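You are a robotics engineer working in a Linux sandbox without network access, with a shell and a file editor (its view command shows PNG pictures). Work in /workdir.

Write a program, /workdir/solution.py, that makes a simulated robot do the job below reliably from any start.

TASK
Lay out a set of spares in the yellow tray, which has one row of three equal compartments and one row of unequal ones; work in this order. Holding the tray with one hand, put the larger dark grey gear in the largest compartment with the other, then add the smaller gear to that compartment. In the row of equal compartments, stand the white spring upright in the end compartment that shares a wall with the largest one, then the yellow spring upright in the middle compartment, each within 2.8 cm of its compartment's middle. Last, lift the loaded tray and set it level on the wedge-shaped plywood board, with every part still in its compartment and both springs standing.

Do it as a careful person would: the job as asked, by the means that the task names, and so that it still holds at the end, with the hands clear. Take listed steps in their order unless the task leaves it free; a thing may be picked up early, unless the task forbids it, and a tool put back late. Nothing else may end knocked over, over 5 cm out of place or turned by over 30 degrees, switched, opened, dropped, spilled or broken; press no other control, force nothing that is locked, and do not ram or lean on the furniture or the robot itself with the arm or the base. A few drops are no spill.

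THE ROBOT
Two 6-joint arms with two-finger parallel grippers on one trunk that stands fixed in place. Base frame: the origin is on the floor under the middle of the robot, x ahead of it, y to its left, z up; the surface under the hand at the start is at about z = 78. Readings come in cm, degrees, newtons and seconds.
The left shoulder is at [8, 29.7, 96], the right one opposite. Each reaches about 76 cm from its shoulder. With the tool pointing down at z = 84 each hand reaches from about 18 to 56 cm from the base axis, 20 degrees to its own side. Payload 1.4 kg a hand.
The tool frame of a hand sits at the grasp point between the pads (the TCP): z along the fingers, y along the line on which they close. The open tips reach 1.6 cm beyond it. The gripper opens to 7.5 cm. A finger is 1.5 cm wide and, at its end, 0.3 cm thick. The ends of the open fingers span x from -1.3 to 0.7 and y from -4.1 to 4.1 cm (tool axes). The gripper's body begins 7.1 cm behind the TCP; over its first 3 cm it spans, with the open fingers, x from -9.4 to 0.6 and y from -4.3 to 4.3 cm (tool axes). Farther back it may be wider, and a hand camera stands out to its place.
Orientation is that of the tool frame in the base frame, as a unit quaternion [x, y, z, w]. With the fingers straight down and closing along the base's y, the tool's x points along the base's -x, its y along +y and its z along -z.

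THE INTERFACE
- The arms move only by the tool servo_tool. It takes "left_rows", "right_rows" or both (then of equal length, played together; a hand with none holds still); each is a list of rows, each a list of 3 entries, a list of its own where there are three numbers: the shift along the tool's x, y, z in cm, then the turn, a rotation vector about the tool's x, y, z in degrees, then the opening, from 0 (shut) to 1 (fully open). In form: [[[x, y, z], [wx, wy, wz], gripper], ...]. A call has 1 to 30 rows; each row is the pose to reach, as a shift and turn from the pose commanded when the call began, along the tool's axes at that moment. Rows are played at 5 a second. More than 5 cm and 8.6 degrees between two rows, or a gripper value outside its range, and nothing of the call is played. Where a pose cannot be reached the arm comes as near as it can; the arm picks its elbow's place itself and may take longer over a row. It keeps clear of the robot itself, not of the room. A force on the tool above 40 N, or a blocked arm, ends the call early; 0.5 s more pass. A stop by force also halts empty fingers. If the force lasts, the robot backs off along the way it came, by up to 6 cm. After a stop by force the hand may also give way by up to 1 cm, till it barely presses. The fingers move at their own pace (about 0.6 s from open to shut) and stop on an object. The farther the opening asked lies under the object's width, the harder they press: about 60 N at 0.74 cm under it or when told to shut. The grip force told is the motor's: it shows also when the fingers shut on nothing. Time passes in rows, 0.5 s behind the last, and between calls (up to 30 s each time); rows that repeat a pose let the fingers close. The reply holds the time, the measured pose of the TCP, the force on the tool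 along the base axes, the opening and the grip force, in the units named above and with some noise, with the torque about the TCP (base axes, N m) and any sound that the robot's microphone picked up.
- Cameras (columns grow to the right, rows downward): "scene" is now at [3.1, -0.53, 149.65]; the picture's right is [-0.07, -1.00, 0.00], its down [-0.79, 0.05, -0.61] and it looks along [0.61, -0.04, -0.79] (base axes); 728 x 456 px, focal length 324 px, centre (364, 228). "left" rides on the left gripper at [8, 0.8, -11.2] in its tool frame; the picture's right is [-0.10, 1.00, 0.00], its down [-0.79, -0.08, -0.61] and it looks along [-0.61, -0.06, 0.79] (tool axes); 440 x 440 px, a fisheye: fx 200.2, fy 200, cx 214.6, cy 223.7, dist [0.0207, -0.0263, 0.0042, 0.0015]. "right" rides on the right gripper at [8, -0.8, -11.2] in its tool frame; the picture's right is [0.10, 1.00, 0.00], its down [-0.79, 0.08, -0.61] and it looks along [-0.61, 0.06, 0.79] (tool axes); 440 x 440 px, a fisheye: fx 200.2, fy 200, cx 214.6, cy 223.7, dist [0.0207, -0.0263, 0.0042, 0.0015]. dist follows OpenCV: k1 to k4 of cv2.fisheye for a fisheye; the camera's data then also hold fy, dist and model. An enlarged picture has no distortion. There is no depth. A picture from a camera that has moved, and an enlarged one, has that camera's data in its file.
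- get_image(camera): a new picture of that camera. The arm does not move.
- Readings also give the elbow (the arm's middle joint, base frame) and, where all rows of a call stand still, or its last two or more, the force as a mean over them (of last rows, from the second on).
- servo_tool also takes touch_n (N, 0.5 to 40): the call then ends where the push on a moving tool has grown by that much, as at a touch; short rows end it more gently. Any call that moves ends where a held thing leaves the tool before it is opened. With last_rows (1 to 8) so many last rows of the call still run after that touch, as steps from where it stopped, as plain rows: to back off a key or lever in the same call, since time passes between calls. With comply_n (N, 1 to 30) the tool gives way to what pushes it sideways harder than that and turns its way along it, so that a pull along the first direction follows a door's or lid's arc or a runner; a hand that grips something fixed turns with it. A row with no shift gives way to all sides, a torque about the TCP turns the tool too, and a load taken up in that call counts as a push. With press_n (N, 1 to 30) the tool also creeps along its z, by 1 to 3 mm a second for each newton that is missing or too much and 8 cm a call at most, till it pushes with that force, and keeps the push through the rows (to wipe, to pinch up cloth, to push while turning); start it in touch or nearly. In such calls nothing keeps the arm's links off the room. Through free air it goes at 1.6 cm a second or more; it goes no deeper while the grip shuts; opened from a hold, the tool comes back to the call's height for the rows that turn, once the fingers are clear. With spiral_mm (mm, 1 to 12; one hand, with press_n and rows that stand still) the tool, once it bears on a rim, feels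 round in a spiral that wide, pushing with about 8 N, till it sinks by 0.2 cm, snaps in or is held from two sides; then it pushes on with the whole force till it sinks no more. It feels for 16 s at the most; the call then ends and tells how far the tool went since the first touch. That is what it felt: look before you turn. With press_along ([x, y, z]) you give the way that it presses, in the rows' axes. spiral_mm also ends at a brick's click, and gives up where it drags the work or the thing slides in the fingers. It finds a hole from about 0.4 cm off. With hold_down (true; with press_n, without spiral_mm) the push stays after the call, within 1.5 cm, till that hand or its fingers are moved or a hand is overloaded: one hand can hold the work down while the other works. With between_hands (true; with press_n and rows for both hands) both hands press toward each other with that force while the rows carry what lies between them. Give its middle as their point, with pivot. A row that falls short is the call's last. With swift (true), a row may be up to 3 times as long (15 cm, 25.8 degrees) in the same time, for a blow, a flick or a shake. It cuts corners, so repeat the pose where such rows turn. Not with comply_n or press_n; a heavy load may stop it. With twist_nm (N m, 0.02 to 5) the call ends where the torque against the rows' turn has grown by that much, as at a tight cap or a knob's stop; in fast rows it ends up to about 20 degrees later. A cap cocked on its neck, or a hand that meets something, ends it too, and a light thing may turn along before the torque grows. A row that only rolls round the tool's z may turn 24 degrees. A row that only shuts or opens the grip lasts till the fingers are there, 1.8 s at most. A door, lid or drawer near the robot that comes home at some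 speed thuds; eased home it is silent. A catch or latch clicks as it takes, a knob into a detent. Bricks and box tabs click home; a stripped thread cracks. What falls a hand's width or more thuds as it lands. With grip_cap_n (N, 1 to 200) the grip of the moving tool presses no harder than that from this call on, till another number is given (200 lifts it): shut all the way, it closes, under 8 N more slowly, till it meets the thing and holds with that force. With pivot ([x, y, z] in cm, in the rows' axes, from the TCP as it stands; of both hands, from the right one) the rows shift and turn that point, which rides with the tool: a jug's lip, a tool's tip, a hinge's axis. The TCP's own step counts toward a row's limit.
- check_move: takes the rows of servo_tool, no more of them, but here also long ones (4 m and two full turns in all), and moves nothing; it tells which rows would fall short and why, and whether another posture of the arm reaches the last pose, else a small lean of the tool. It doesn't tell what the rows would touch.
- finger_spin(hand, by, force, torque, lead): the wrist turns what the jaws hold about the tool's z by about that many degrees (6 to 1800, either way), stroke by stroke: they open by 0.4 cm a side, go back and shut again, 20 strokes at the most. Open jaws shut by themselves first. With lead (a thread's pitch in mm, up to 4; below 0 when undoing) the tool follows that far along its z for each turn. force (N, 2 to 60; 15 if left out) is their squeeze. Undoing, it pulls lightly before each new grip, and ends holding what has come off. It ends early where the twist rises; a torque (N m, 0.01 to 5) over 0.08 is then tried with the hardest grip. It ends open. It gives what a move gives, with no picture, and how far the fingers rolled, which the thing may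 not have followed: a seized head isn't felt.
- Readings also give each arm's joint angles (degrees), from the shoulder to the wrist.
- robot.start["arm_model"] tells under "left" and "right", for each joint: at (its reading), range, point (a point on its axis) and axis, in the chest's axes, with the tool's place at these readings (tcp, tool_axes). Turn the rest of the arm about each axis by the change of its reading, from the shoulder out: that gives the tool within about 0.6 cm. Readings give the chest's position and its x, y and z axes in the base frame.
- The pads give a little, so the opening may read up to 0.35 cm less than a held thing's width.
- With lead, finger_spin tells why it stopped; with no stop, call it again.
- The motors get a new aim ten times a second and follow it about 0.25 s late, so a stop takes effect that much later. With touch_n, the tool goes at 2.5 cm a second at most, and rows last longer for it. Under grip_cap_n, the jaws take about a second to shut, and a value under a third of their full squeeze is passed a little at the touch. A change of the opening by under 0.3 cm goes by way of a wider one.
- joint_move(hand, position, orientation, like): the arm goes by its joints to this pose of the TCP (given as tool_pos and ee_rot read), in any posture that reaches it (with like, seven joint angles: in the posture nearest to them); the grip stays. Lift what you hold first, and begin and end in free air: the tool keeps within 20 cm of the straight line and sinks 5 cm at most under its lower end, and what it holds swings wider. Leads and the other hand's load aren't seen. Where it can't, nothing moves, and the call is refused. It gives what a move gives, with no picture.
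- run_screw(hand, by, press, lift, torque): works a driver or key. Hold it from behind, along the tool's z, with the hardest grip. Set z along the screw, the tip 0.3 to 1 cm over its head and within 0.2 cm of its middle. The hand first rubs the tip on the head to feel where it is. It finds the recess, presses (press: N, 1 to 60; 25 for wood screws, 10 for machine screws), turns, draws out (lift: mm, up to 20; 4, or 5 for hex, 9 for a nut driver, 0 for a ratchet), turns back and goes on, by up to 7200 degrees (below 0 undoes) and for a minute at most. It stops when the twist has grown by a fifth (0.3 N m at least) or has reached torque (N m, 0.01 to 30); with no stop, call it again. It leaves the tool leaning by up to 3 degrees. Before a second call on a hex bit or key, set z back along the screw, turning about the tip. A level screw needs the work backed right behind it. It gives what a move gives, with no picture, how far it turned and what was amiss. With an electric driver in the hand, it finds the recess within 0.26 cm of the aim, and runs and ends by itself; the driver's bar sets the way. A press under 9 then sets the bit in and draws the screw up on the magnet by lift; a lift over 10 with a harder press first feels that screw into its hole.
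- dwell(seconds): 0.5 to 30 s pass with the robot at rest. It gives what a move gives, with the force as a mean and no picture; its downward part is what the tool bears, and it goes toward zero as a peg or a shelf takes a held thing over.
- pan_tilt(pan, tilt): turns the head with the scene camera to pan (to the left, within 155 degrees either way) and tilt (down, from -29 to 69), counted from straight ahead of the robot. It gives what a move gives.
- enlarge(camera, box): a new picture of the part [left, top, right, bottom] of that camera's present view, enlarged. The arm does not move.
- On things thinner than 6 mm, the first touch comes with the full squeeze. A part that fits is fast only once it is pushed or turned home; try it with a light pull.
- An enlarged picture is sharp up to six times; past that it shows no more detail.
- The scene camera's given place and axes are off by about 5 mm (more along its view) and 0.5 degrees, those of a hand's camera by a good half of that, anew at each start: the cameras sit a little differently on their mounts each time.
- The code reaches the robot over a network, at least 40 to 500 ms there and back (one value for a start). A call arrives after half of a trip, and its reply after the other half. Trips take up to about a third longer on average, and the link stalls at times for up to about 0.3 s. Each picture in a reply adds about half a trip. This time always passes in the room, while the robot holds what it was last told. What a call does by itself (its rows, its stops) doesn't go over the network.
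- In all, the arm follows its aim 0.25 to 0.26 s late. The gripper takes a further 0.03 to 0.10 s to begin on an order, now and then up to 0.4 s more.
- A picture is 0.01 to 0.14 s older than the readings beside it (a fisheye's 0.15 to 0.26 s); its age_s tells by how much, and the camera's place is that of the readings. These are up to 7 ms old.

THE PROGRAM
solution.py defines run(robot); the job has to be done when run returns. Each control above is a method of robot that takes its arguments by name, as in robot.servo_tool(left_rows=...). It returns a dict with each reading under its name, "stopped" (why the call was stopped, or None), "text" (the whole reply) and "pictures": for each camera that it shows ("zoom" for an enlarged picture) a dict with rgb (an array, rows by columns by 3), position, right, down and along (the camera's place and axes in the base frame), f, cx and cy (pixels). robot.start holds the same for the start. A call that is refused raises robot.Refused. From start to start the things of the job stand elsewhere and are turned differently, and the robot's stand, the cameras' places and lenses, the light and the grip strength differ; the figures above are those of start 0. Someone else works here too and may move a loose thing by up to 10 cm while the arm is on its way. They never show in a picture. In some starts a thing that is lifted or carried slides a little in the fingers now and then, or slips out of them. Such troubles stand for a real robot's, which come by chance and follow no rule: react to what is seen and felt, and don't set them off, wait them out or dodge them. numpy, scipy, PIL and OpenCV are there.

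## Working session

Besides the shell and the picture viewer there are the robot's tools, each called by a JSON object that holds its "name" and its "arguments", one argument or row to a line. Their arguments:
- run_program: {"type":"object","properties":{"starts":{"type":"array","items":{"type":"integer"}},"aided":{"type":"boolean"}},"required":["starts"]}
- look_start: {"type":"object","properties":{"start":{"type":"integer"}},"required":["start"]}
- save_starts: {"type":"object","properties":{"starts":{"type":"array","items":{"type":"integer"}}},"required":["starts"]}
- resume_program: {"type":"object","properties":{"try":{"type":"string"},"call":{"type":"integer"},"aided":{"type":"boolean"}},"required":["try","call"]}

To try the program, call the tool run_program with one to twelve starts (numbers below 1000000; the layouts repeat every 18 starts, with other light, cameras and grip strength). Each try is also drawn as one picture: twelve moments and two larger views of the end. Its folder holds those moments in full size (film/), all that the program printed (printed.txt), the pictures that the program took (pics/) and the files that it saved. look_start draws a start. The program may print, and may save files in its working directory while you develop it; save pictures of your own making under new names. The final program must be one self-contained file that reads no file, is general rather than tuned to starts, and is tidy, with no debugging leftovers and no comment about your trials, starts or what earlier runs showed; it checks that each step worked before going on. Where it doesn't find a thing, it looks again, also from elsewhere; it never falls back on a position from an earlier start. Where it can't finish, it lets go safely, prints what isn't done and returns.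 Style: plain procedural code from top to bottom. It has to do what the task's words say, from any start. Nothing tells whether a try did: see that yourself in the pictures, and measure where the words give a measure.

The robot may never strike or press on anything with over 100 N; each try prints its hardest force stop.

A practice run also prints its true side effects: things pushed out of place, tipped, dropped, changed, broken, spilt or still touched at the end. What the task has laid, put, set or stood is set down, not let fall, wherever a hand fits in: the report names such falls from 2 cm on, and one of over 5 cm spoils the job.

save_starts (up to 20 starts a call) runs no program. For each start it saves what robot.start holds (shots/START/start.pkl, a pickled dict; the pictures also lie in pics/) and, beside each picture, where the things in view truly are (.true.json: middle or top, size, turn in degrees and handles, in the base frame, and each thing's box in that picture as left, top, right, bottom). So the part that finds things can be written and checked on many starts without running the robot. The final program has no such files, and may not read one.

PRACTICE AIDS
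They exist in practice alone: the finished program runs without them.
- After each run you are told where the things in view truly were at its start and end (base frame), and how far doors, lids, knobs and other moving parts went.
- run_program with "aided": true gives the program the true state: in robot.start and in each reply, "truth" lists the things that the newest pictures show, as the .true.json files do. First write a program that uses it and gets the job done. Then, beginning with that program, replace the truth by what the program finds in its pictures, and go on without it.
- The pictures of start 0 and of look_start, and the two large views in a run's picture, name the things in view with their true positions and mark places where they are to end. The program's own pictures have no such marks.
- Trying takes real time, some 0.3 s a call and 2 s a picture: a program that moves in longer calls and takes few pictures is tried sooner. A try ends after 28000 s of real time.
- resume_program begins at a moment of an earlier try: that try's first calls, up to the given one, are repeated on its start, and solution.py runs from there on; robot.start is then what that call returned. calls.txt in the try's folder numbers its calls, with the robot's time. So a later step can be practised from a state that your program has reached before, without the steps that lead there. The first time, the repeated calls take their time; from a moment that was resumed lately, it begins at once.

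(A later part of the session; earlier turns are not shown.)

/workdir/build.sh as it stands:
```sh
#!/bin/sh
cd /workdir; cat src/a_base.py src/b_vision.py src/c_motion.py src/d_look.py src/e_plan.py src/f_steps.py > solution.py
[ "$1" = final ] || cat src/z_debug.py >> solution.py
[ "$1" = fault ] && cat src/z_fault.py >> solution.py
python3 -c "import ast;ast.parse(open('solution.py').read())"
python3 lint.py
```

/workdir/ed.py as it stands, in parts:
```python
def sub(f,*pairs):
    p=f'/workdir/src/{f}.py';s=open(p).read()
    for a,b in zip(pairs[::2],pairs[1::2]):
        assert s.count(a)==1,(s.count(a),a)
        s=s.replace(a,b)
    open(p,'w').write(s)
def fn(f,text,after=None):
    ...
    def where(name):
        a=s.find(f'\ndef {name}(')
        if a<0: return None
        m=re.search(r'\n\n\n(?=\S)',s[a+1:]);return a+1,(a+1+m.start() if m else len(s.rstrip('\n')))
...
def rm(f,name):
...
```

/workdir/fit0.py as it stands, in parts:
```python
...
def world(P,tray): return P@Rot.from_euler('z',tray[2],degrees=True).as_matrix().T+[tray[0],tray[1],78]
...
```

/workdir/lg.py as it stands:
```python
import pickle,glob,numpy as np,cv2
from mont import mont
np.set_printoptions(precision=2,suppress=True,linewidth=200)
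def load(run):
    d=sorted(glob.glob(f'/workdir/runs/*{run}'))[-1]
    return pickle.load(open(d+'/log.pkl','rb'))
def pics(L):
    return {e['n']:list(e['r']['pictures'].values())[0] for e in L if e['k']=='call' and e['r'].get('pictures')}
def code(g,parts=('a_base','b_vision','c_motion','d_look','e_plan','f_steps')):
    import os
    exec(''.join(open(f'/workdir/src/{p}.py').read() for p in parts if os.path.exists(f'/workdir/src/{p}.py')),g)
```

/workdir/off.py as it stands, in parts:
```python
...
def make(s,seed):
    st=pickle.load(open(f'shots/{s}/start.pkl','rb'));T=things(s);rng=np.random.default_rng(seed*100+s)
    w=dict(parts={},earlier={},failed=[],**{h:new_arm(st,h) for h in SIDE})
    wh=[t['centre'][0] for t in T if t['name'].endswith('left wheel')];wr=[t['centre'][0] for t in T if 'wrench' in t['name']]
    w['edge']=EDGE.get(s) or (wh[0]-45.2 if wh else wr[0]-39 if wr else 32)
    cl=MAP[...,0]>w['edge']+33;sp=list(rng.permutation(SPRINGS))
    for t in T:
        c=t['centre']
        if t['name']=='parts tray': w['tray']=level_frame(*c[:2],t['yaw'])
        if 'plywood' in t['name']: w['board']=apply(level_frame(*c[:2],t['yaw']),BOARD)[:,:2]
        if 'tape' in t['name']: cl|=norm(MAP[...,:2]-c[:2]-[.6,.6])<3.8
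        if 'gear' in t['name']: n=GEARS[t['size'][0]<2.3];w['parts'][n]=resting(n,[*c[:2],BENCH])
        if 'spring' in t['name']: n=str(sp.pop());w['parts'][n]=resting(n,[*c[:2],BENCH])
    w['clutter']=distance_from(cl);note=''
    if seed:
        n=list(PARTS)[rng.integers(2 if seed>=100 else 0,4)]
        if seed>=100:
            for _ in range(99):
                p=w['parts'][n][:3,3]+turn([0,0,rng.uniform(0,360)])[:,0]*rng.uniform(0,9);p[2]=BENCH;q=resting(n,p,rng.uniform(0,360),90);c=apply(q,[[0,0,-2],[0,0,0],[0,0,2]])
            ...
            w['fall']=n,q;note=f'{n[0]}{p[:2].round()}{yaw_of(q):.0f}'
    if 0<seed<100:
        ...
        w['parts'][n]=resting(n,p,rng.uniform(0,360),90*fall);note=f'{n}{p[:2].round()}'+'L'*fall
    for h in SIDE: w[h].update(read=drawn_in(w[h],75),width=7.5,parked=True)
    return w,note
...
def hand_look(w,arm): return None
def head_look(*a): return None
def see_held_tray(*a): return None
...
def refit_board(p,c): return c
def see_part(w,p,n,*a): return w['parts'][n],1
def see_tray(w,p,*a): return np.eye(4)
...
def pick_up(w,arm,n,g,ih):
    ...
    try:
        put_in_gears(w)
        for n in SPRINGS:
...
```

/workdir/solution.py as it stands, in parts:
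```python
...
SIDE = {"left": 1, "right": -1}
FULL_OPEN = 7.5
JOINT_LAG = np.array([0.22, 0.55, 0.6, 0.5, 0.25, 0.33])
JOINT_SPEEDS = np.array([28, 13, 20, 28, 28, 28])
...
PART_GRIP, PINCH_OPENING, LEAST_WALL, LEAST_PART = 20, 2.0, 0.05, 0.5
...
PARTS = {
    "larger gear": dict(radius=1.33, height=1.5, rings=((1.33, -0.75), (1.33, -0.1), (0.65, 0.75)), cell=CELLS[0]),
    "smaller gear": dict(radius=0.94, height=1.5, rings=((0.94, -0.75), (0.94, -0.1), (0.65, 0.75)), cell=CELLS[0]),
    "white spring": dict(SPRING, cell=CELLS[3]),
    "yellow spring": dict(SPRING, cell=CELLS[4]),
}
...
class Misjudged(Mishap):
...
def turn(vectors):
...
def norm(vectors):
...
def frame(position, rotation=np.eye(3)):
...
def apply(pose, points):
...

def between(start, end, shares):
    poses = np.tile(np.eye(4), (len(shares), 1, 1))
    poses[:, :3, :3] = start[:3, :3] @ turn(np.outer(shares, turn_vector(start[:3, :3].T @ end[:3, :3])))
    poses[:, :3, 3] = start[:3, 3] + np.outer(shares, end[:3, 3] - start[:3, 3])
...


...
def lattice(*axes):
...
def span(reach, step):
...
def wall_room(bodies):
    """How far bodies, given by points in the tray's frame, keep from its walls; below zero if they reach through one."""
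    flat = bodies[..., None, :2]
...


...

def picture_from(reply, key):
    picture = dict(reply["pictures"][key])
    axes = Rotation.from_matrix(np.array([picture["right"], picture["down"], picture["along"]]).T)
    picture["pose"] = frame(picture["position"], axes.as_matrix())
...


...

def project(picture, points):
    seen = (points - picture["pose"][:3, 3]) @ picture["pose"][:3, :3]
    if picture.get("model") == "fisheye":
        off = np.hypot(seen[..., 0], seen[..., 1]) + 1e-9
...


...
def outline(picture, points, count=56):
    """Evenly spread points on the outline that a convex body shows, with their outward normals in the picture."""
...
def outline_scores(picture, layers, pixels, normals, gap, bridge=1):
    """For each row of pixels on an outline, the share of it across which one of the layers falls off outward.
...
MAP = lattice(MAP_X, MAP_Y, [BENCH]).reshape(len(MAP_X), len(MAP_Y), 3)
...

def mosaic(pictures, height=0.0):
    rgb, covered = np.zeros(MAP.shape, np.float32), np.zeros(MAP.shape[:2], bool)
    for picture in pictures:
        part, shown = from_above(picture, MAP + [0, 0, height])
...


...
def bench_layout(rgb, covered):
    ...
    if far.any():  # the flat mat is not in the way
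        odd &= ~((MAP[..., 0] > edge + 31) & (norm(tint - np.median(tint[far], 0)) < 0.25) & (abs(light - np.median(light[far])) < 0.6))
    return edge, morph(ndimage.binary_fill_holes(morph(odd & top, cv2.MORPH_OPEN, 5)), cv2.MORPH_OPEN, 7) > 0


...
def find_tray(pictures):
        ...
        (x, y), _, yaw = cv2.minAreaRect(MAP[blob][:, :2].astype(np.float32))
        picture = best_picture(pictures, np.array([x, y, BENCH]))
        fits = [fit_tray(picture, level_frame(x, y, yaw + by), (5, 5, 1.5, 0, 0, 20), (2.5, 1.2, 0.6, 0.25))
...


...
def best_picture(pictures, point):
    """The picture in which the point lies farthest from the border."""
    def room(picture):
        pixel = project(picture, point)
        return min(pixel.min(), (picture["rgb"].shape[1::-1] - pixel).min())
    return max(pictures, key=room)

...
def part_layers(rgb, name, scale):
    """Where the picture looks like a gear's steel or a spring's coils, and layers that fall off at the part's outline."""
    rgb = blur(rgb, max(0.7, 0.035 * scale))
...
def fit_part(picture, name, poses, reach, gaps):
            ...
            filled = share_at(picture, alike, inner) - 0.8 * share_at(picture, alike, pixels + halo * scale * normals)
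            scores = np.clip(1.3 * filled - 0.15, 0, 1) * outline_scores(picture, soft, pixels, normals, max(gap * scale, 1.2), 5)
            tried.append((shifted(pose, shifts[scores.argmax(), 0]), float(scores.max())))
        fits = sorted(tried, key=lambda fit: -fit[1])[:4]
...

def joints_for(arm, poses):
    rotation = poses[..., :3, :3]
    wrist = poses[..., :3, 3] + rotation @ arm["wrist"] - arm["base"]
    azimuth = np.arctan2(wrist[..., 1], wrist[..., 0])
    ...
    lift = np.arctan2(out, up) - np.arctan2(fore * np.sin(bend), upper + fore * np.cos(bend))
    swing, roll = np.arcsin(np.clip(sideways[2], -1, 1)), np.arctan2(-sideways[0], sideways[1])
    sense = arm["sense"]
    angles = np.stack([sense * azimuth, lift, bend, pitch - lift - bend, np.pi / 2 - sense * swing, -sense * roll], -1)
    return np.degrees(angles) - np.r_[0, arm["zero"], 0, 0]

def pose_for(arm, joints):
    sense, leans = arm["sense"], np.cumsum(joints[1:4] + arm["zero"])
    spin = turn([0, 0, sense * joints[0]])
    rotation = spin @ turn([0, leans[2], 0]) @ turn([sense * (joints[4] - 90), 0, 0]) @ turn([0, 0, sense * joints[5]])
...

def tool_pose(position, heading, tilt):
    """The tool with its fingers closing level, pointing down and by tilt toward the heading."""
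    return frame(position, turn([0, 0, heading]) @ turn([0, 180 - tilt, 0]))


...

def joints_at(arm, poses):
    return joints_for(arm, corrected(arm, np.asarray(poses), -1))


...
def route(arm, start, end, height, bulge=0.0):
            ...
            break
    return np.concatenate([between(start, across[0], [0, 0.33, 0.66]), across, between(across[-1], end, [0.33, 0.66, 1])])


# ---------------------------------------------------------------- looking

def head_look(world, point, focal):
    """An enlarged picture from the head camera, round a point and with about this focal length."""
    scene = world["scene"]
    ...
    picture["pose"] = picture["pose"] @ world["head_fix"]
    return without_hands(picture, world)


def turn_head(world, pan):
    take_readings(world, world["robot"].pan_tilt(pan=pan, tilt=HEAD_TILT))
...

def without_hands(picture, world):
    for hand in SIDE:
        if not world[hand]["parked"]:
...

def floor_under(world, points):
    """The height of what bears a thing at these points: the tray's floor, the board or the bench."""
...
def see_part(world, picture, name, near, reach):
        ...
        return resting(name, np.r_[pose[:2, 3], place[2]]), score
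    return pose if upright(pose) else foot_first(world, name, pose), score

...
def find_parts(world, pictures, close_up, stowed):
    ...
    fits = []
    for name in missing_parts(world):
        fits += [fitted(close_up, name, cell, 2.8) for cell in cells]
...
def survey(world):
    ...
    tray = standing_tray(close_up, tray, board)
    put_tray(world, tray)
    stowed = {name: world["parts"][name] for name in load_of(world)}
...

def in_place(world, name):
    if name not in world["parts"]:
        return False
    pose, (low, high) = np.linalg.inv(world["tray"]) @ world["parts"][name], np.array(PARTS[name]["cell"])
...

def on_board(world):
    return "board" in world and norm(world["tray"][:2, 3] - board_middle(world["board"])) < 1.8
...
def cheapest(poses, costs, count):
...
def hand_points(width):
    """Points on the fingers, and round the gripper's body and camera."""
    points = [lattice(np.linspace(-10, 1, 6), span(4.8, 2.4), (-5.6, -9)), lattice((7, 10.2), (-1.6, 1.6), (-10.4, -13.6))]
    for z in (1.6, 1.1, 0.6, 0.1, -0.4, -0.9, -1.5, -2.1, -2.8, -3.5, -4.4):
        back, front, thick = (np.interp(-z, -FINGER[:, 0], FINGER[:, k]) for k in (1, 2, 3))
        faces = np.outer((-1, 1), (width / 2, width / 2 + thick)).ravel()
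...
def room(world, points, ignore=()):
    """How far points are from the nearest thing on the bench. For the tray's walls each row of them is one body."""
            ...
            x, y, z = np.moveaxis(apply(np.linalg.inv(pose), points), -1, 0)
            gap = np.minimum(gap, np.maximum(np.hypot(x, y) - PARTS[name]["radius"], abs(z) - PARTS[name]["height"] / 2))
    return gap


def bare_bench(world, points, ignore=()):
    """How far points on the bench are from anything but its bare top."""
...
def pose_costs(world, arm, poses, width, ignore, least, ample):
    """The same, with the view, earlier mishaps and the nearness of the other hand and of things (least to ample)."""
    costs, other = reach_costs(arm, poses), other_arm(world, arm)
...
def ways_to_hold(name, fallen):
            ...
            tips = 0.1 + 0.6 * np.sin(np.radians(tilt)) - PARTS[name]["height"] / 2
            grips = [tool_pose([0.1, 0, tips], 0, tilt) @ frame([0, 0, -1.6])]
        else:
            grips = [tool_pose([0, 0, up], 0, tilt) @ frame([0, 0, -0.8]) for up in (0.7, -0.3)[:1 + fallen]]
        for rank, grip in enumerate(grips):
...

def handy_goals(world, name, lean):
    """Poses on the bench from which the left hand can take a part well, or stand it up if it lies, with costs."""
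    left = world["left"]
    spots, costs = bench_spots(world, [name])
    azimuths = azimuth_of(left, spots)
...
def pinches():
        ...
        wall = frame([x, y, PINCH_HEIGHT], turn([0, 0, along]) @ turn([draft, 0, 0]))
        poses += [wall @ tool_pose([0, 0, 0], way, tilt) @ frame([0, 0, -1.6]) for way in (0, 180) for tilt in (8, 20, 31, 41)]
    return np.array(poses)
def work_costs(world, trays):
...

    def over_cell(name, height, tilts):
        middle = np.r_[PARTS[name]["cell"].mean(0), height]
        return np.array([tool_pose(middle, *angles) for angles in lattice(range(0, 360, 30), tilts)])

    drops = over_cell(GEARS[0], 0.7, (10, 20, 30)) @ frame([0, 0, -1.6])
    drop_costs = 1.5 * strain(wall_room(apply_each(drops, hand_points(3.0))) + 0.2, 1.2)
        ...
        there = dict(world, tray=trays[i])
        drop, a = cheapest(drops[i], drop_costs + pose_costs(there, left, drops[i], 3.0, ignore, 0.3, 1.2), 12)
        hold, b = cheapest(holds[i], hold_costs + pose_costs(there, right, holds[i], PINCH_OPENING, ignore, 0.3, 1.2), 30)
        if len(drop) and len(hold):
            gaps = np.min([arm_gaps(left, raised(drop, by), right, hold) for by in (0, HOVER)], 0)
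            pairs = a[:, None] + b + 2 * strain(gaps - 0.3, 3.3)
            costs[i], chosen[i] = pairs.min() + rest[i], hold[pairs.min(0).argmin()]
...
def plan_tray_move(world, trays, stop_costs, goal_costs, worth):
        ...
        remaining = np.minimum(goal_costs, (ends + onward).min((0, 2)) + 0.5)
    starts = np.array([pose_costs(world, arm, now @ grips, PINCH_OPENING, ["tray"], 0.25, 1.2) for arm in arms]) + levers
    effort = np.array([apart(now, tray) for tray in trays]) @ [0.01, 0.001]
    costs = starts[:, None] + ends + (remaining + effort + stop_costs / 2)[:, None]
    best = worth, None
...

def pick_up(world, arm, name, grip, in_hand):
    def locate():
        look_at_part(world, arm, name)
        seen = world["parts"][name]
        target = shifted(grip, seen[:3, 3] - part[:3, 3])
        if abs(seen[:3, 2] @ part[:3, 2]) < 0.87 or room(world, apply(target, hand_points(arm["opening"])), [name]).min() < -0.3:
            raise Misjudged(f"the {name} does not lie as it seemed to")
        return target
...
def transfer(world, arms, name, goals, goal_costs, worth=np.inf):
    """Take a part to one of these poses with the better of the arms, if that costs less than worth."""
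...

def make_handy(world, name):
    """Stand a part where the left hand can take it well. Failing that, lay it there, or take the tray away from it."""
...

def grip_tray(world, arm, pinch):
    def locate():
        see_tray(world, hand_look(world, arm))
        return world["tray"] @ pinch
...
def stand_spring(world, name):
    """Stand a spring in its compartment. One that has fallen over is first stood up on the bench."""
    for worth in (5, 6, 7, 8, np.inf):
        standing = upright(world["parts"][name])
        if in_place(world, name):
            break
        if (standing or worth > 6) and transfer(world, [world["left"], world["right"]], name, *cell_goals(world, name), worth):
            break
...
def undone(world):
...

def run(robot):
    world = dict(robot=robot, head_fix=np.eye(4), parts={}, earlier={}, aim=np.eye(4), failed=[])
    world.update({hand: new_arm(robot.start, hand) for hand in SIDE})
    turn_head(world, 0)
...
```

```bash
cd /workdir && cat >> ed.py <<'EOF'
def mvfn(f,name,g,before):
    import re
    s=open(f'/workdir/src/{f}.py').read();a=s.index(f'\ndef {name}(')+1;m=re.search(r'\n\n\n(?=\S)',s[a:]);t=(s[a:a+m.start()] if m else s[a:]).rstrip('\n')
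    rm(f,name);sub(g,f'\ndef {before}(','\n'+t+f'\n\n\ndef {before}(')
EOF
python3 - <<'EOF'
from ed import *
mvfn('b_vision','best_picture','b_vision','blur')
mvfn('c_motion','drawn_in','c_motion','swing')
mvfn('d_look','floor_under','d_look','head_look')
mvfn('e_plan','room','d_look','head_look')
mvfn('e_plan','bare_bench','d_look','head_look')
for n in ('load_of','put_tray','missing_parts','in_place','on_board'): mvfn('d_look',n,'d_look','head_look')
mvfn('f_steps','undone','d_look','head_look')
mvfn('d_look','without_hands','d_look','head_look')
mvfn('d_look','turn_head','d_look','head_look')
mvfn('d_look','foot_first','d_look','see_part')
mvfn('e_plan','bench_spots','e_plan','handy_goals')
mvfn('f_steps','park','f_steps','travel')
mvfn('f_steps','make_handy','f_steps','put_in_gears')
sub('d_look','# ---------------------------------------------------------------- looking','# ---------------------------------------------------------------- what is known of the bench',
 '\ndef without_hands(','\n# ---------------------------------------------------------------- looking\n\ndef without_hands(',
 'def in_place(world, name):\n','def in_place(world, name):\n    """Whether a part is in its compartment; a spring must also stand upright near the middle."""\n')
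sub('a_base','''"""How far bodies, given by points in the tray's frame, keep from its walls; below zero if they reach through one."""''','''"""How far bodies, given as points in the tray's frame, keep from its walls; below zero if they cross one."""''',
 'def between(start, end, shares):\n','def between(start, end, shares):\n    """Poses at these shares of the way from start to end."""\n',
 'FULL_OPEN = 7.5\n','FULL_OPEN, FINGERTIP = 7.5, 1.6\n')
sub('b_vision','''    def room(picture):
''','''    def margin(picture):
''','key=room','key=margin',
'''        odd &= ~((MAP[..., 0] > edge + 31) & (norm(tint - np.median(tint[far], 0)) < 0.25) & (abs(light - np.median(light[far])) < 0.6))
''','''        mat = (norm(tint - np.median(tint[far], 0)) < 0.25) & (abs(light - np.median(light[far])) < 0.6)
        odd &= ~(mat & (MAP[..., 0] > edge + 31))
''','''and layers that fall off at the part's outline."""''','''and layers that fall off at its outline."""''',
'''            scores = np.clip(1.3 * filled - 0.15, 0, 1) * outline_scores(picture, soft, pixels, normals, max(gap * scale, 1.2), 5)
''','''            edged = outline_scores(picture, soft, pixels, normals, max(gap * scale, 1.2), 5)
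            scores = np.clip(1.3 * filled - 0.15, 0, 1) * edged
''','def picture_from(reply, key):\n','def picture_from(reply, key):\n    """A picture with its camera\'s pose and a mask of the pixels that nothing hides."""\n',
'def project(picture, points):\n','def project(picture, points):\n    """The pixels at which points show."""\n',
'def mosaic(pictures, height=0.0):\n','def mosaic(pictures, height=0.0):\n    """The pictures laid on the map at a height over the bench, and where they cover it."""\n')
sub('c_motion','''    return np.concatenate([between(start, across[0], [0, 0.33, 0.66]), across, between(across[-1], end, [0.33, 0.66, 1])])
''','''    up, down = between(start, across[0], [0, 0.33, 0.66]), between(across[-1], end, [0.33, 0.66, 1])
    return np.concatenate([up, across, down])
''','swing, roll = ','sway, roll = ','sense * swing,','sense * sway,',
'def joints_for(arm, poses):\n','def joints_for(arm, poses):\n    """The six joint angles for poses of the tool, as the motors read them."""\n',
'def pose_for(arm, joints):\n','def pose_for(arm, joints):\n    """The tool\'s pose for six joint angles."""\n',
'def joints_at(arm, poses):\n','def joints_at(arm, poses):\n    """The joint angles for poses on the map."""\n',
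'''def tool_pose(position, heading, tilt):
    """The tool with its fingers closing level, pointing down and by tilt toward the heading."""
    return frame(position, turn([0, 0, heading]) @ turn([0, 180 - tilt, 0]))
''','''def tool_pose(point, heading, tilt, short=0.0):
    """The tool so far short of a point, with its fingers closing level, pointing down and by tilt toward heading."""
    return frame(point, turn([0, 0, heading]) @ turn([0, 180 - tilt, 0])) @ frame([0, 0, -short])
''')
sub('e_plan','''    points = [lattice(np.linspace(-10, 1, 6), span(4.8, 2.4), (-5.6, -9)), lattice((7, 10.2), (-1.6, 1.6), (-10.4, -13.6))]
''','''    points = [lattice(np.linspace(-10, 1, 6), span(4.8, 2.4), (-5.6, -9)),
              lattice((7, 10.2), (-1.6, 1.6), (-10.4, -13.6))]
''','''            gap = np.minimum(gap, np.maximum(np.hypot(x, y) - PARTS[name]["radius"], abs(z) - PARTS[name]["height"] / 2))
''','''            beside, beyond = np.hypot(x, y) - PARTS[name]["radius"], abs(z) - PARTS[name]["height"] / 2
            gap = np.minimum(gap, np.maximum(beside, beyond))
''','tool_pose([0, 0, 0], way, tilt) @ frame([0, 0, -1.6])','tool_pose([0, 0, 0], way, tilt, FINGERTIP)',
'tool_pose([0.1, 0, tips], 0, tilt) @ frame([0, 0, -1.6])','tool_pose([0.1, 0, tips], 0, tilt, FINGERTIP)',
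'tool_pose([0, 0, up], 0, tilt) @ frame([0, 0, -0.8])','tool_pose([0, 0, up], 0, tilt, FINGERTIP / 2)',
'def over_cell(name, height, tilts):','def over_cell(name, height, tilts, short=0.0):','tool_pose(middle, *angles)','tool_pose(middle, *angles, short)',
'(10, 20, 30)) @ frame([0, 0, -1.6])','(10, 20, 30), FINGERTIP)',
'''        drop, a = cheapest(drops[i], drop_costs + pose_costs(there, left, drops[i], 3.0, ignore, 0.3, 1.2), 12)
        hold, b = cheapest(holds[i], hold_costs + pose_costs(there, right, holds[i], PINCH_OPENING, ignore, 0.3, 1.2), 30)
''','''        dropping = drop_costs + pose_costs(there, left, drops[i], 3.0, ignore, 0.3, 1.2)
        holding = hold_costs + pose_costs(there, right, holds[i], PINCH_OPENING, ignore, 0.3, 1.2)
        (drop, dropping), (hold, holding) = cheapest(drops[i], dropping, 12), cheapest(holds[i], holding, 30)
''','pairs = a[:, None] + b + 2','pairs = dropping[:, None] + holding + 2',
'''["tray"], 0.25, 1.2) for arm in arms]) + levers
''','''["tray"], 0.25, 1.2) for arm in arms])
''','costs = starts[:, None] + ends','costs = (starts + levers)[:, None] + ends',
'''"""The same, with the view, earlier mishaps and the nearness of the other hand and of things (least to ample)."""''','''"""How awkward poses are, with the view, mishaps there, the other hand and the room to things (least to ample)."""''')
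sub('f_steps','''        if abs(seen[:3, 2] @ part[:3, 2]) < 0.87 or room(world, apply(target, hand_points(arm["opening"])), [name]).min() < -0.3:
''','''        cramped = room(world, apply(target, hand_points(arm["opening"])), [name]).min() < -0.3
        if cramped or abs(seen[:3, 2] @ part[:3, 2]) < 0.87:
''','''transfer(world, [world["left"], world["right"]], name, *cell_goals''','''transfer(world, arms, name, *cell_goals''',
'''    for worth in (5, 6, 7, 8, np.inf):
''','''    arms = [world[hand] for hand in SIDE]
    for worth in (5, 6, 7, 8, np.inf):
''','def pick_up(world, arm, name, grip, in_hand):\n','def pick_up(world, arm, name, grip, in_hand):\n    """Grip a part where the hand camera shows it, check the grip by its width, and lift it."""\n',
'def grip_tray(world, arm, pinch):\n','def grip_tray(world, arm, pinch):\n    """Pinch one of the tray\'s walls, and measure how the tray then lies in the fingers."""\n',
'def run(robot):\n','def run(robot):\n    """Work in rounds: clear the hands, look at everything, and do in order what is still undone."""\n')
EOF
./build.sh final;  awk 'length>120{print FILENAME": "FNR": "$0}' src/[a-f]_*.py; python3 -m pyflakes solution.py 2>&1 | head -3; python3 -m pycodestyle --max-line-length=120 solution.py 2>&1 | head; grep -n -B2 -A2 '^# ----' solution.py | head -80; python3 off.py 0 1 2; ./build.sh
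```

```text
unused ['FINGERTIP']
src/d_look.py: 21:             gap = np.minimum(gap, np.maximum(np.hypot(x, y) - PARTS[name]["radius"], abs(z) - PARTS[name]["height"] / 2))
src/e_plan.py: 24:     points = [lattice(np.linspace(-10, 1, 6), span(4.8, 2.4), (-5.6, -9)), lattice((7, 10.2), (-1.6, 1.6), (-10.4, -13.6))]
src/e_plan.py: 227:         poses += [wall @ tool_pose([0, 0, 0], way, tilt) @ frame([0, 0, -1.6]) for way in (0, 180) for tilt in (8, 20, 31, 41)]
src/e_plan.py: 254:         hold, b = cheapest(holds[i], hold_costs + pose_costs(there, right, holds[i], PINCH_OPENING, ignore, 0.3, 1.2), 30)
src/e_plan.py: 300:     starts = np.array([pose_costs(world, arm, now @ grips, PINCH_OPENING, ["tray"], 0.25, 1.2) for arm in arms]) + levers
src/f_steps.py: 103:         if abs(seen[:3, 2] @ part[:3, 2]) < 0.87 or room(world, apply(target, hand_points(arm["opening"])), [name]).min() < -0.3:
src/f_steps.py: 262:         if (standing or worth > 6) and transfer(world, [world["left"], world["right"]], name, *cell_goals(world, name), worth):
python3.13: No module named pyflakes
python3.13: No module named pycodestyle
82-
83-
84:# ---------------------------------------------------------------- geometry
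85-
86-def turn(vectors):
--
219-
220-
221:# ---------------------------------------------------------------- pictures
222-
223-def picture_from(reply, key):
--
311-
312-
313:# ---------------------------------------------------------------- the bench from above
314-
315-MAP_SCALE = 6
--
423-
424-
425:# ---------------------------------------------------------------- the tray
426-
427-def tray_outline(eye):
--
530-
531-
532:# ---------------------------------------------------------------- gears and springs
533-
534-def standing_out(layer, size):
--
664-
665-
666:# ---------------------------------------------------------------- the hands, by sight
667-
668-def mask_hand(picture, tool, width):
--
765-
766-
767:# ---------------------------------------------------------------- the arms
768-
769-def new_arm(start, hand):
--
942-
943-
944:# ---------------------------------------------------------------- what is known of the bench
945-
946-def floor_under(world, points):
--
1003-
1004-
1005:# ---------------------------------------------------------------- looking
1006-
1007-def without_hands(picture, world):
--
1211-
1212-
1213:# ---------------------------------------------------------------- planning
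1214-
1215-def strain(margin, ample):
--
1525-
1526-
1527:# ---------------------------------------------------------------- steps
1528-
1529-def way_to(world, arm, end):
1  Tr(60,4,100;-3,4,t31) Lr[t20 @43,9] Ll[t35 r0.4 g3] Sl[t30 r0.2 d0.6 g4] Wl[t25 r0.6] Yl[t30 r0.7] Tr(52,-47,20;-8,4,t31) 5s
2  Tr(48,-4,100;5,0,t20) Lr[t30 @48,12] Ll[t15 r0.2 g2] Sl[t40 r0.3 d2.0 g2] Wl[t10 r0.7] Yl[t25 r0.7] Tr(57,-43,110;-5,-2,t31) 6s
unused ['FINGERTIP']Traceback (most recent call last):
  File "<stdin>", line 48, in <module>
  File "/workdir/ed.py", line 4, in sub
    assert s.count(a)==1,(s.count(a),a)
           ^^^^^^^^^^^^^
AssertionError: (0, '            gap = np.minimum(gap, np.maximum(np.hypot(x, y) - PARTS[name]["radius"], abs(z) - PARTS[name]["height"] / 2))\n')
```

```bash
cd /workdir && python3 - <<'EOF'
from ed import *
sub('d_look','''            gap = np.minimum(gap, np.maximum(np.hypot(x, y) - PARTS[name]["radius"], abs(z) - PARTS[name]["height"] / 2))
''','''            beside, beyond = np.hypot(x, y) - PARTS[name]["radius"], abs(z) - PARTS[name]["height"] / 2
            gap = np.minimum(gap, np.maximum(beside, beyond))
''')
sub('e_plan','''    points = [lattice(np.linspace(-10, 1, 6), span(4.8, 2.4), (-5.6, -9)), lattice((7, 10.2), (-1.6, 1.6), (-10.4, -13.6))]
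''','''    points = [lattice(np.linspace(-10, 1, 6), span(4.8, 2.4), (-5.6, -9)),
              lattice((7, 10.2), (-1.6, 1.6), (-10.4, -13.6))]
''','tool_pose([0, 0, 0], way, tilt) @ frame([0, 0, -1.6])','tool_pose([0, 0, 0], way, tilt, FINGERTIP)',
'tool_pose([0.1, 0, tips], 0, tilt) @ frame([0, 0, -1.6])','tool_pose([0.1, 0, tips], 0, tilt, FINGERTIP)',
'tool_pose([0, 0, up], 0, tilt) @ frame([0, 0, -0.8])','tool_pose([0, 0, up], 0, tilt, FINGERTIP / 2)',
'def over_cell(name, height, tilts):','def over_cell(name, height, tilts, short=0.0):','tool_pose(middle, *angles)','tool_pose(middle, *angles, short)',
'(10, 20, 30)) @ frame([0, 0, -1.6])','(10, 20, 30), FINGERTIP)',
'''        drop, a = cheapest(drops[i], drop_costs + pose_costs(there, left, drops[i], 3.0, ignore, 0.3, 1.2), 12)
        hold, b = cheapest(holds[i], hold_costs + pose_costs(there, right, holds[i], PINCH_OPENING, ignore, 0.3, 1.2), 30)
''','''        dropping = drop_costs + pose_costs(there, left, drops[i], 3.0, ignore, 0.3, 1.2)
        holding = hold_costs + pose_costs(there, right, holds[i], PINCH_OPENING, ignore, 0.3, 1.2)
        (drop, dropping), (hold, holding) = cheapest(drops[i], dropping, 12), cheapest(holds[i], holding, 30)
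''','pairs = a[:, None] + b + 2','pairs = dropping[:, None] + holding + 2',
'''["tray"], 0.25, 1.2) for arm in arms]) + levers
''','''["tray"], 0.25, 1.2) for arm in arms])
''','costs = starts[:, None] + ends','costs = (starts + levers)[:, None] + ends',
'''"""The same, with the view, earlier mishaps and the nearness of the other hand and of things (least to ample)."""''','''"""How awkward poses are, with the view, mishaps there, the other hand and the room to things (least to ample)."""''')
sub('f_steps','''        if abs(seen[:3, 2] @ part[:3, 2]) < 0.87 or room(world, apply(target, hand_points(arm["opening"])), [name]).min() < -0.3:
''','''        cramped = room(world, apply(target, hand_points(arm["opening"])), [name]).min() < -0.3
        if cramped or abs(seen[:3, 2] @ part[:3, 2]) < 0.87:
''','''transfer(world, [world["left"], world["right"]], name, *cell_goals''','''transfer(world, arms, name, *cell_goals''',
'''    for worth in (5, 6, 7, 8, np.inf):
''','''    arms = [world[hand] for hand in SIDE]
    for worth in (5, 6, 7, 8, np.inf):
''','def pick_up(world, arm, name, grip, in_hand):\n','def pick_up(world, arm, name, grip, in_hand):\n    """Grip a part where the hand camera shows it, check the grip by its width, and lift it."""\n',
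'def grip_tray(world, arm, pinch):\n','def grip_tray(world, arm, pinch):\n    """Pinch one of the tray\'s walls, and measure how the tray then lies in the fingers."""\n',
'def run(robot):\n','def run(robot):\n    """Work in rounds: clear the hands, look at everything, and do in order what is still undone."""\n')
EOF
./build.sh final;  awk 'length>120{print FILENAME": "FNR": "$0}' src/[a-f]_*.py; python3 off.py 0 1 2; ./build.sh
```

```text
1  Tr(60,4,100;-3,4,t31) Lr[t20 @43,9] Ll[t35 r0.4 g3] Sl[t30 r0.2 d0.6 g4] Wl[t25 r0.6] Yl[t30 r0.7] Tr(52,-47,20;-8,4,t31) 5s
2  Tr(48,-4,100;5,0,t20) Lr[t30 @48,12] Ll[t15 r0.2 g2] Sl[t40 r0.3 d2.0 g2] Wl[t10 r0.7] Yl[t25 r0.7] Tr(57,-43,110;-5,-2,t31) 6s
```

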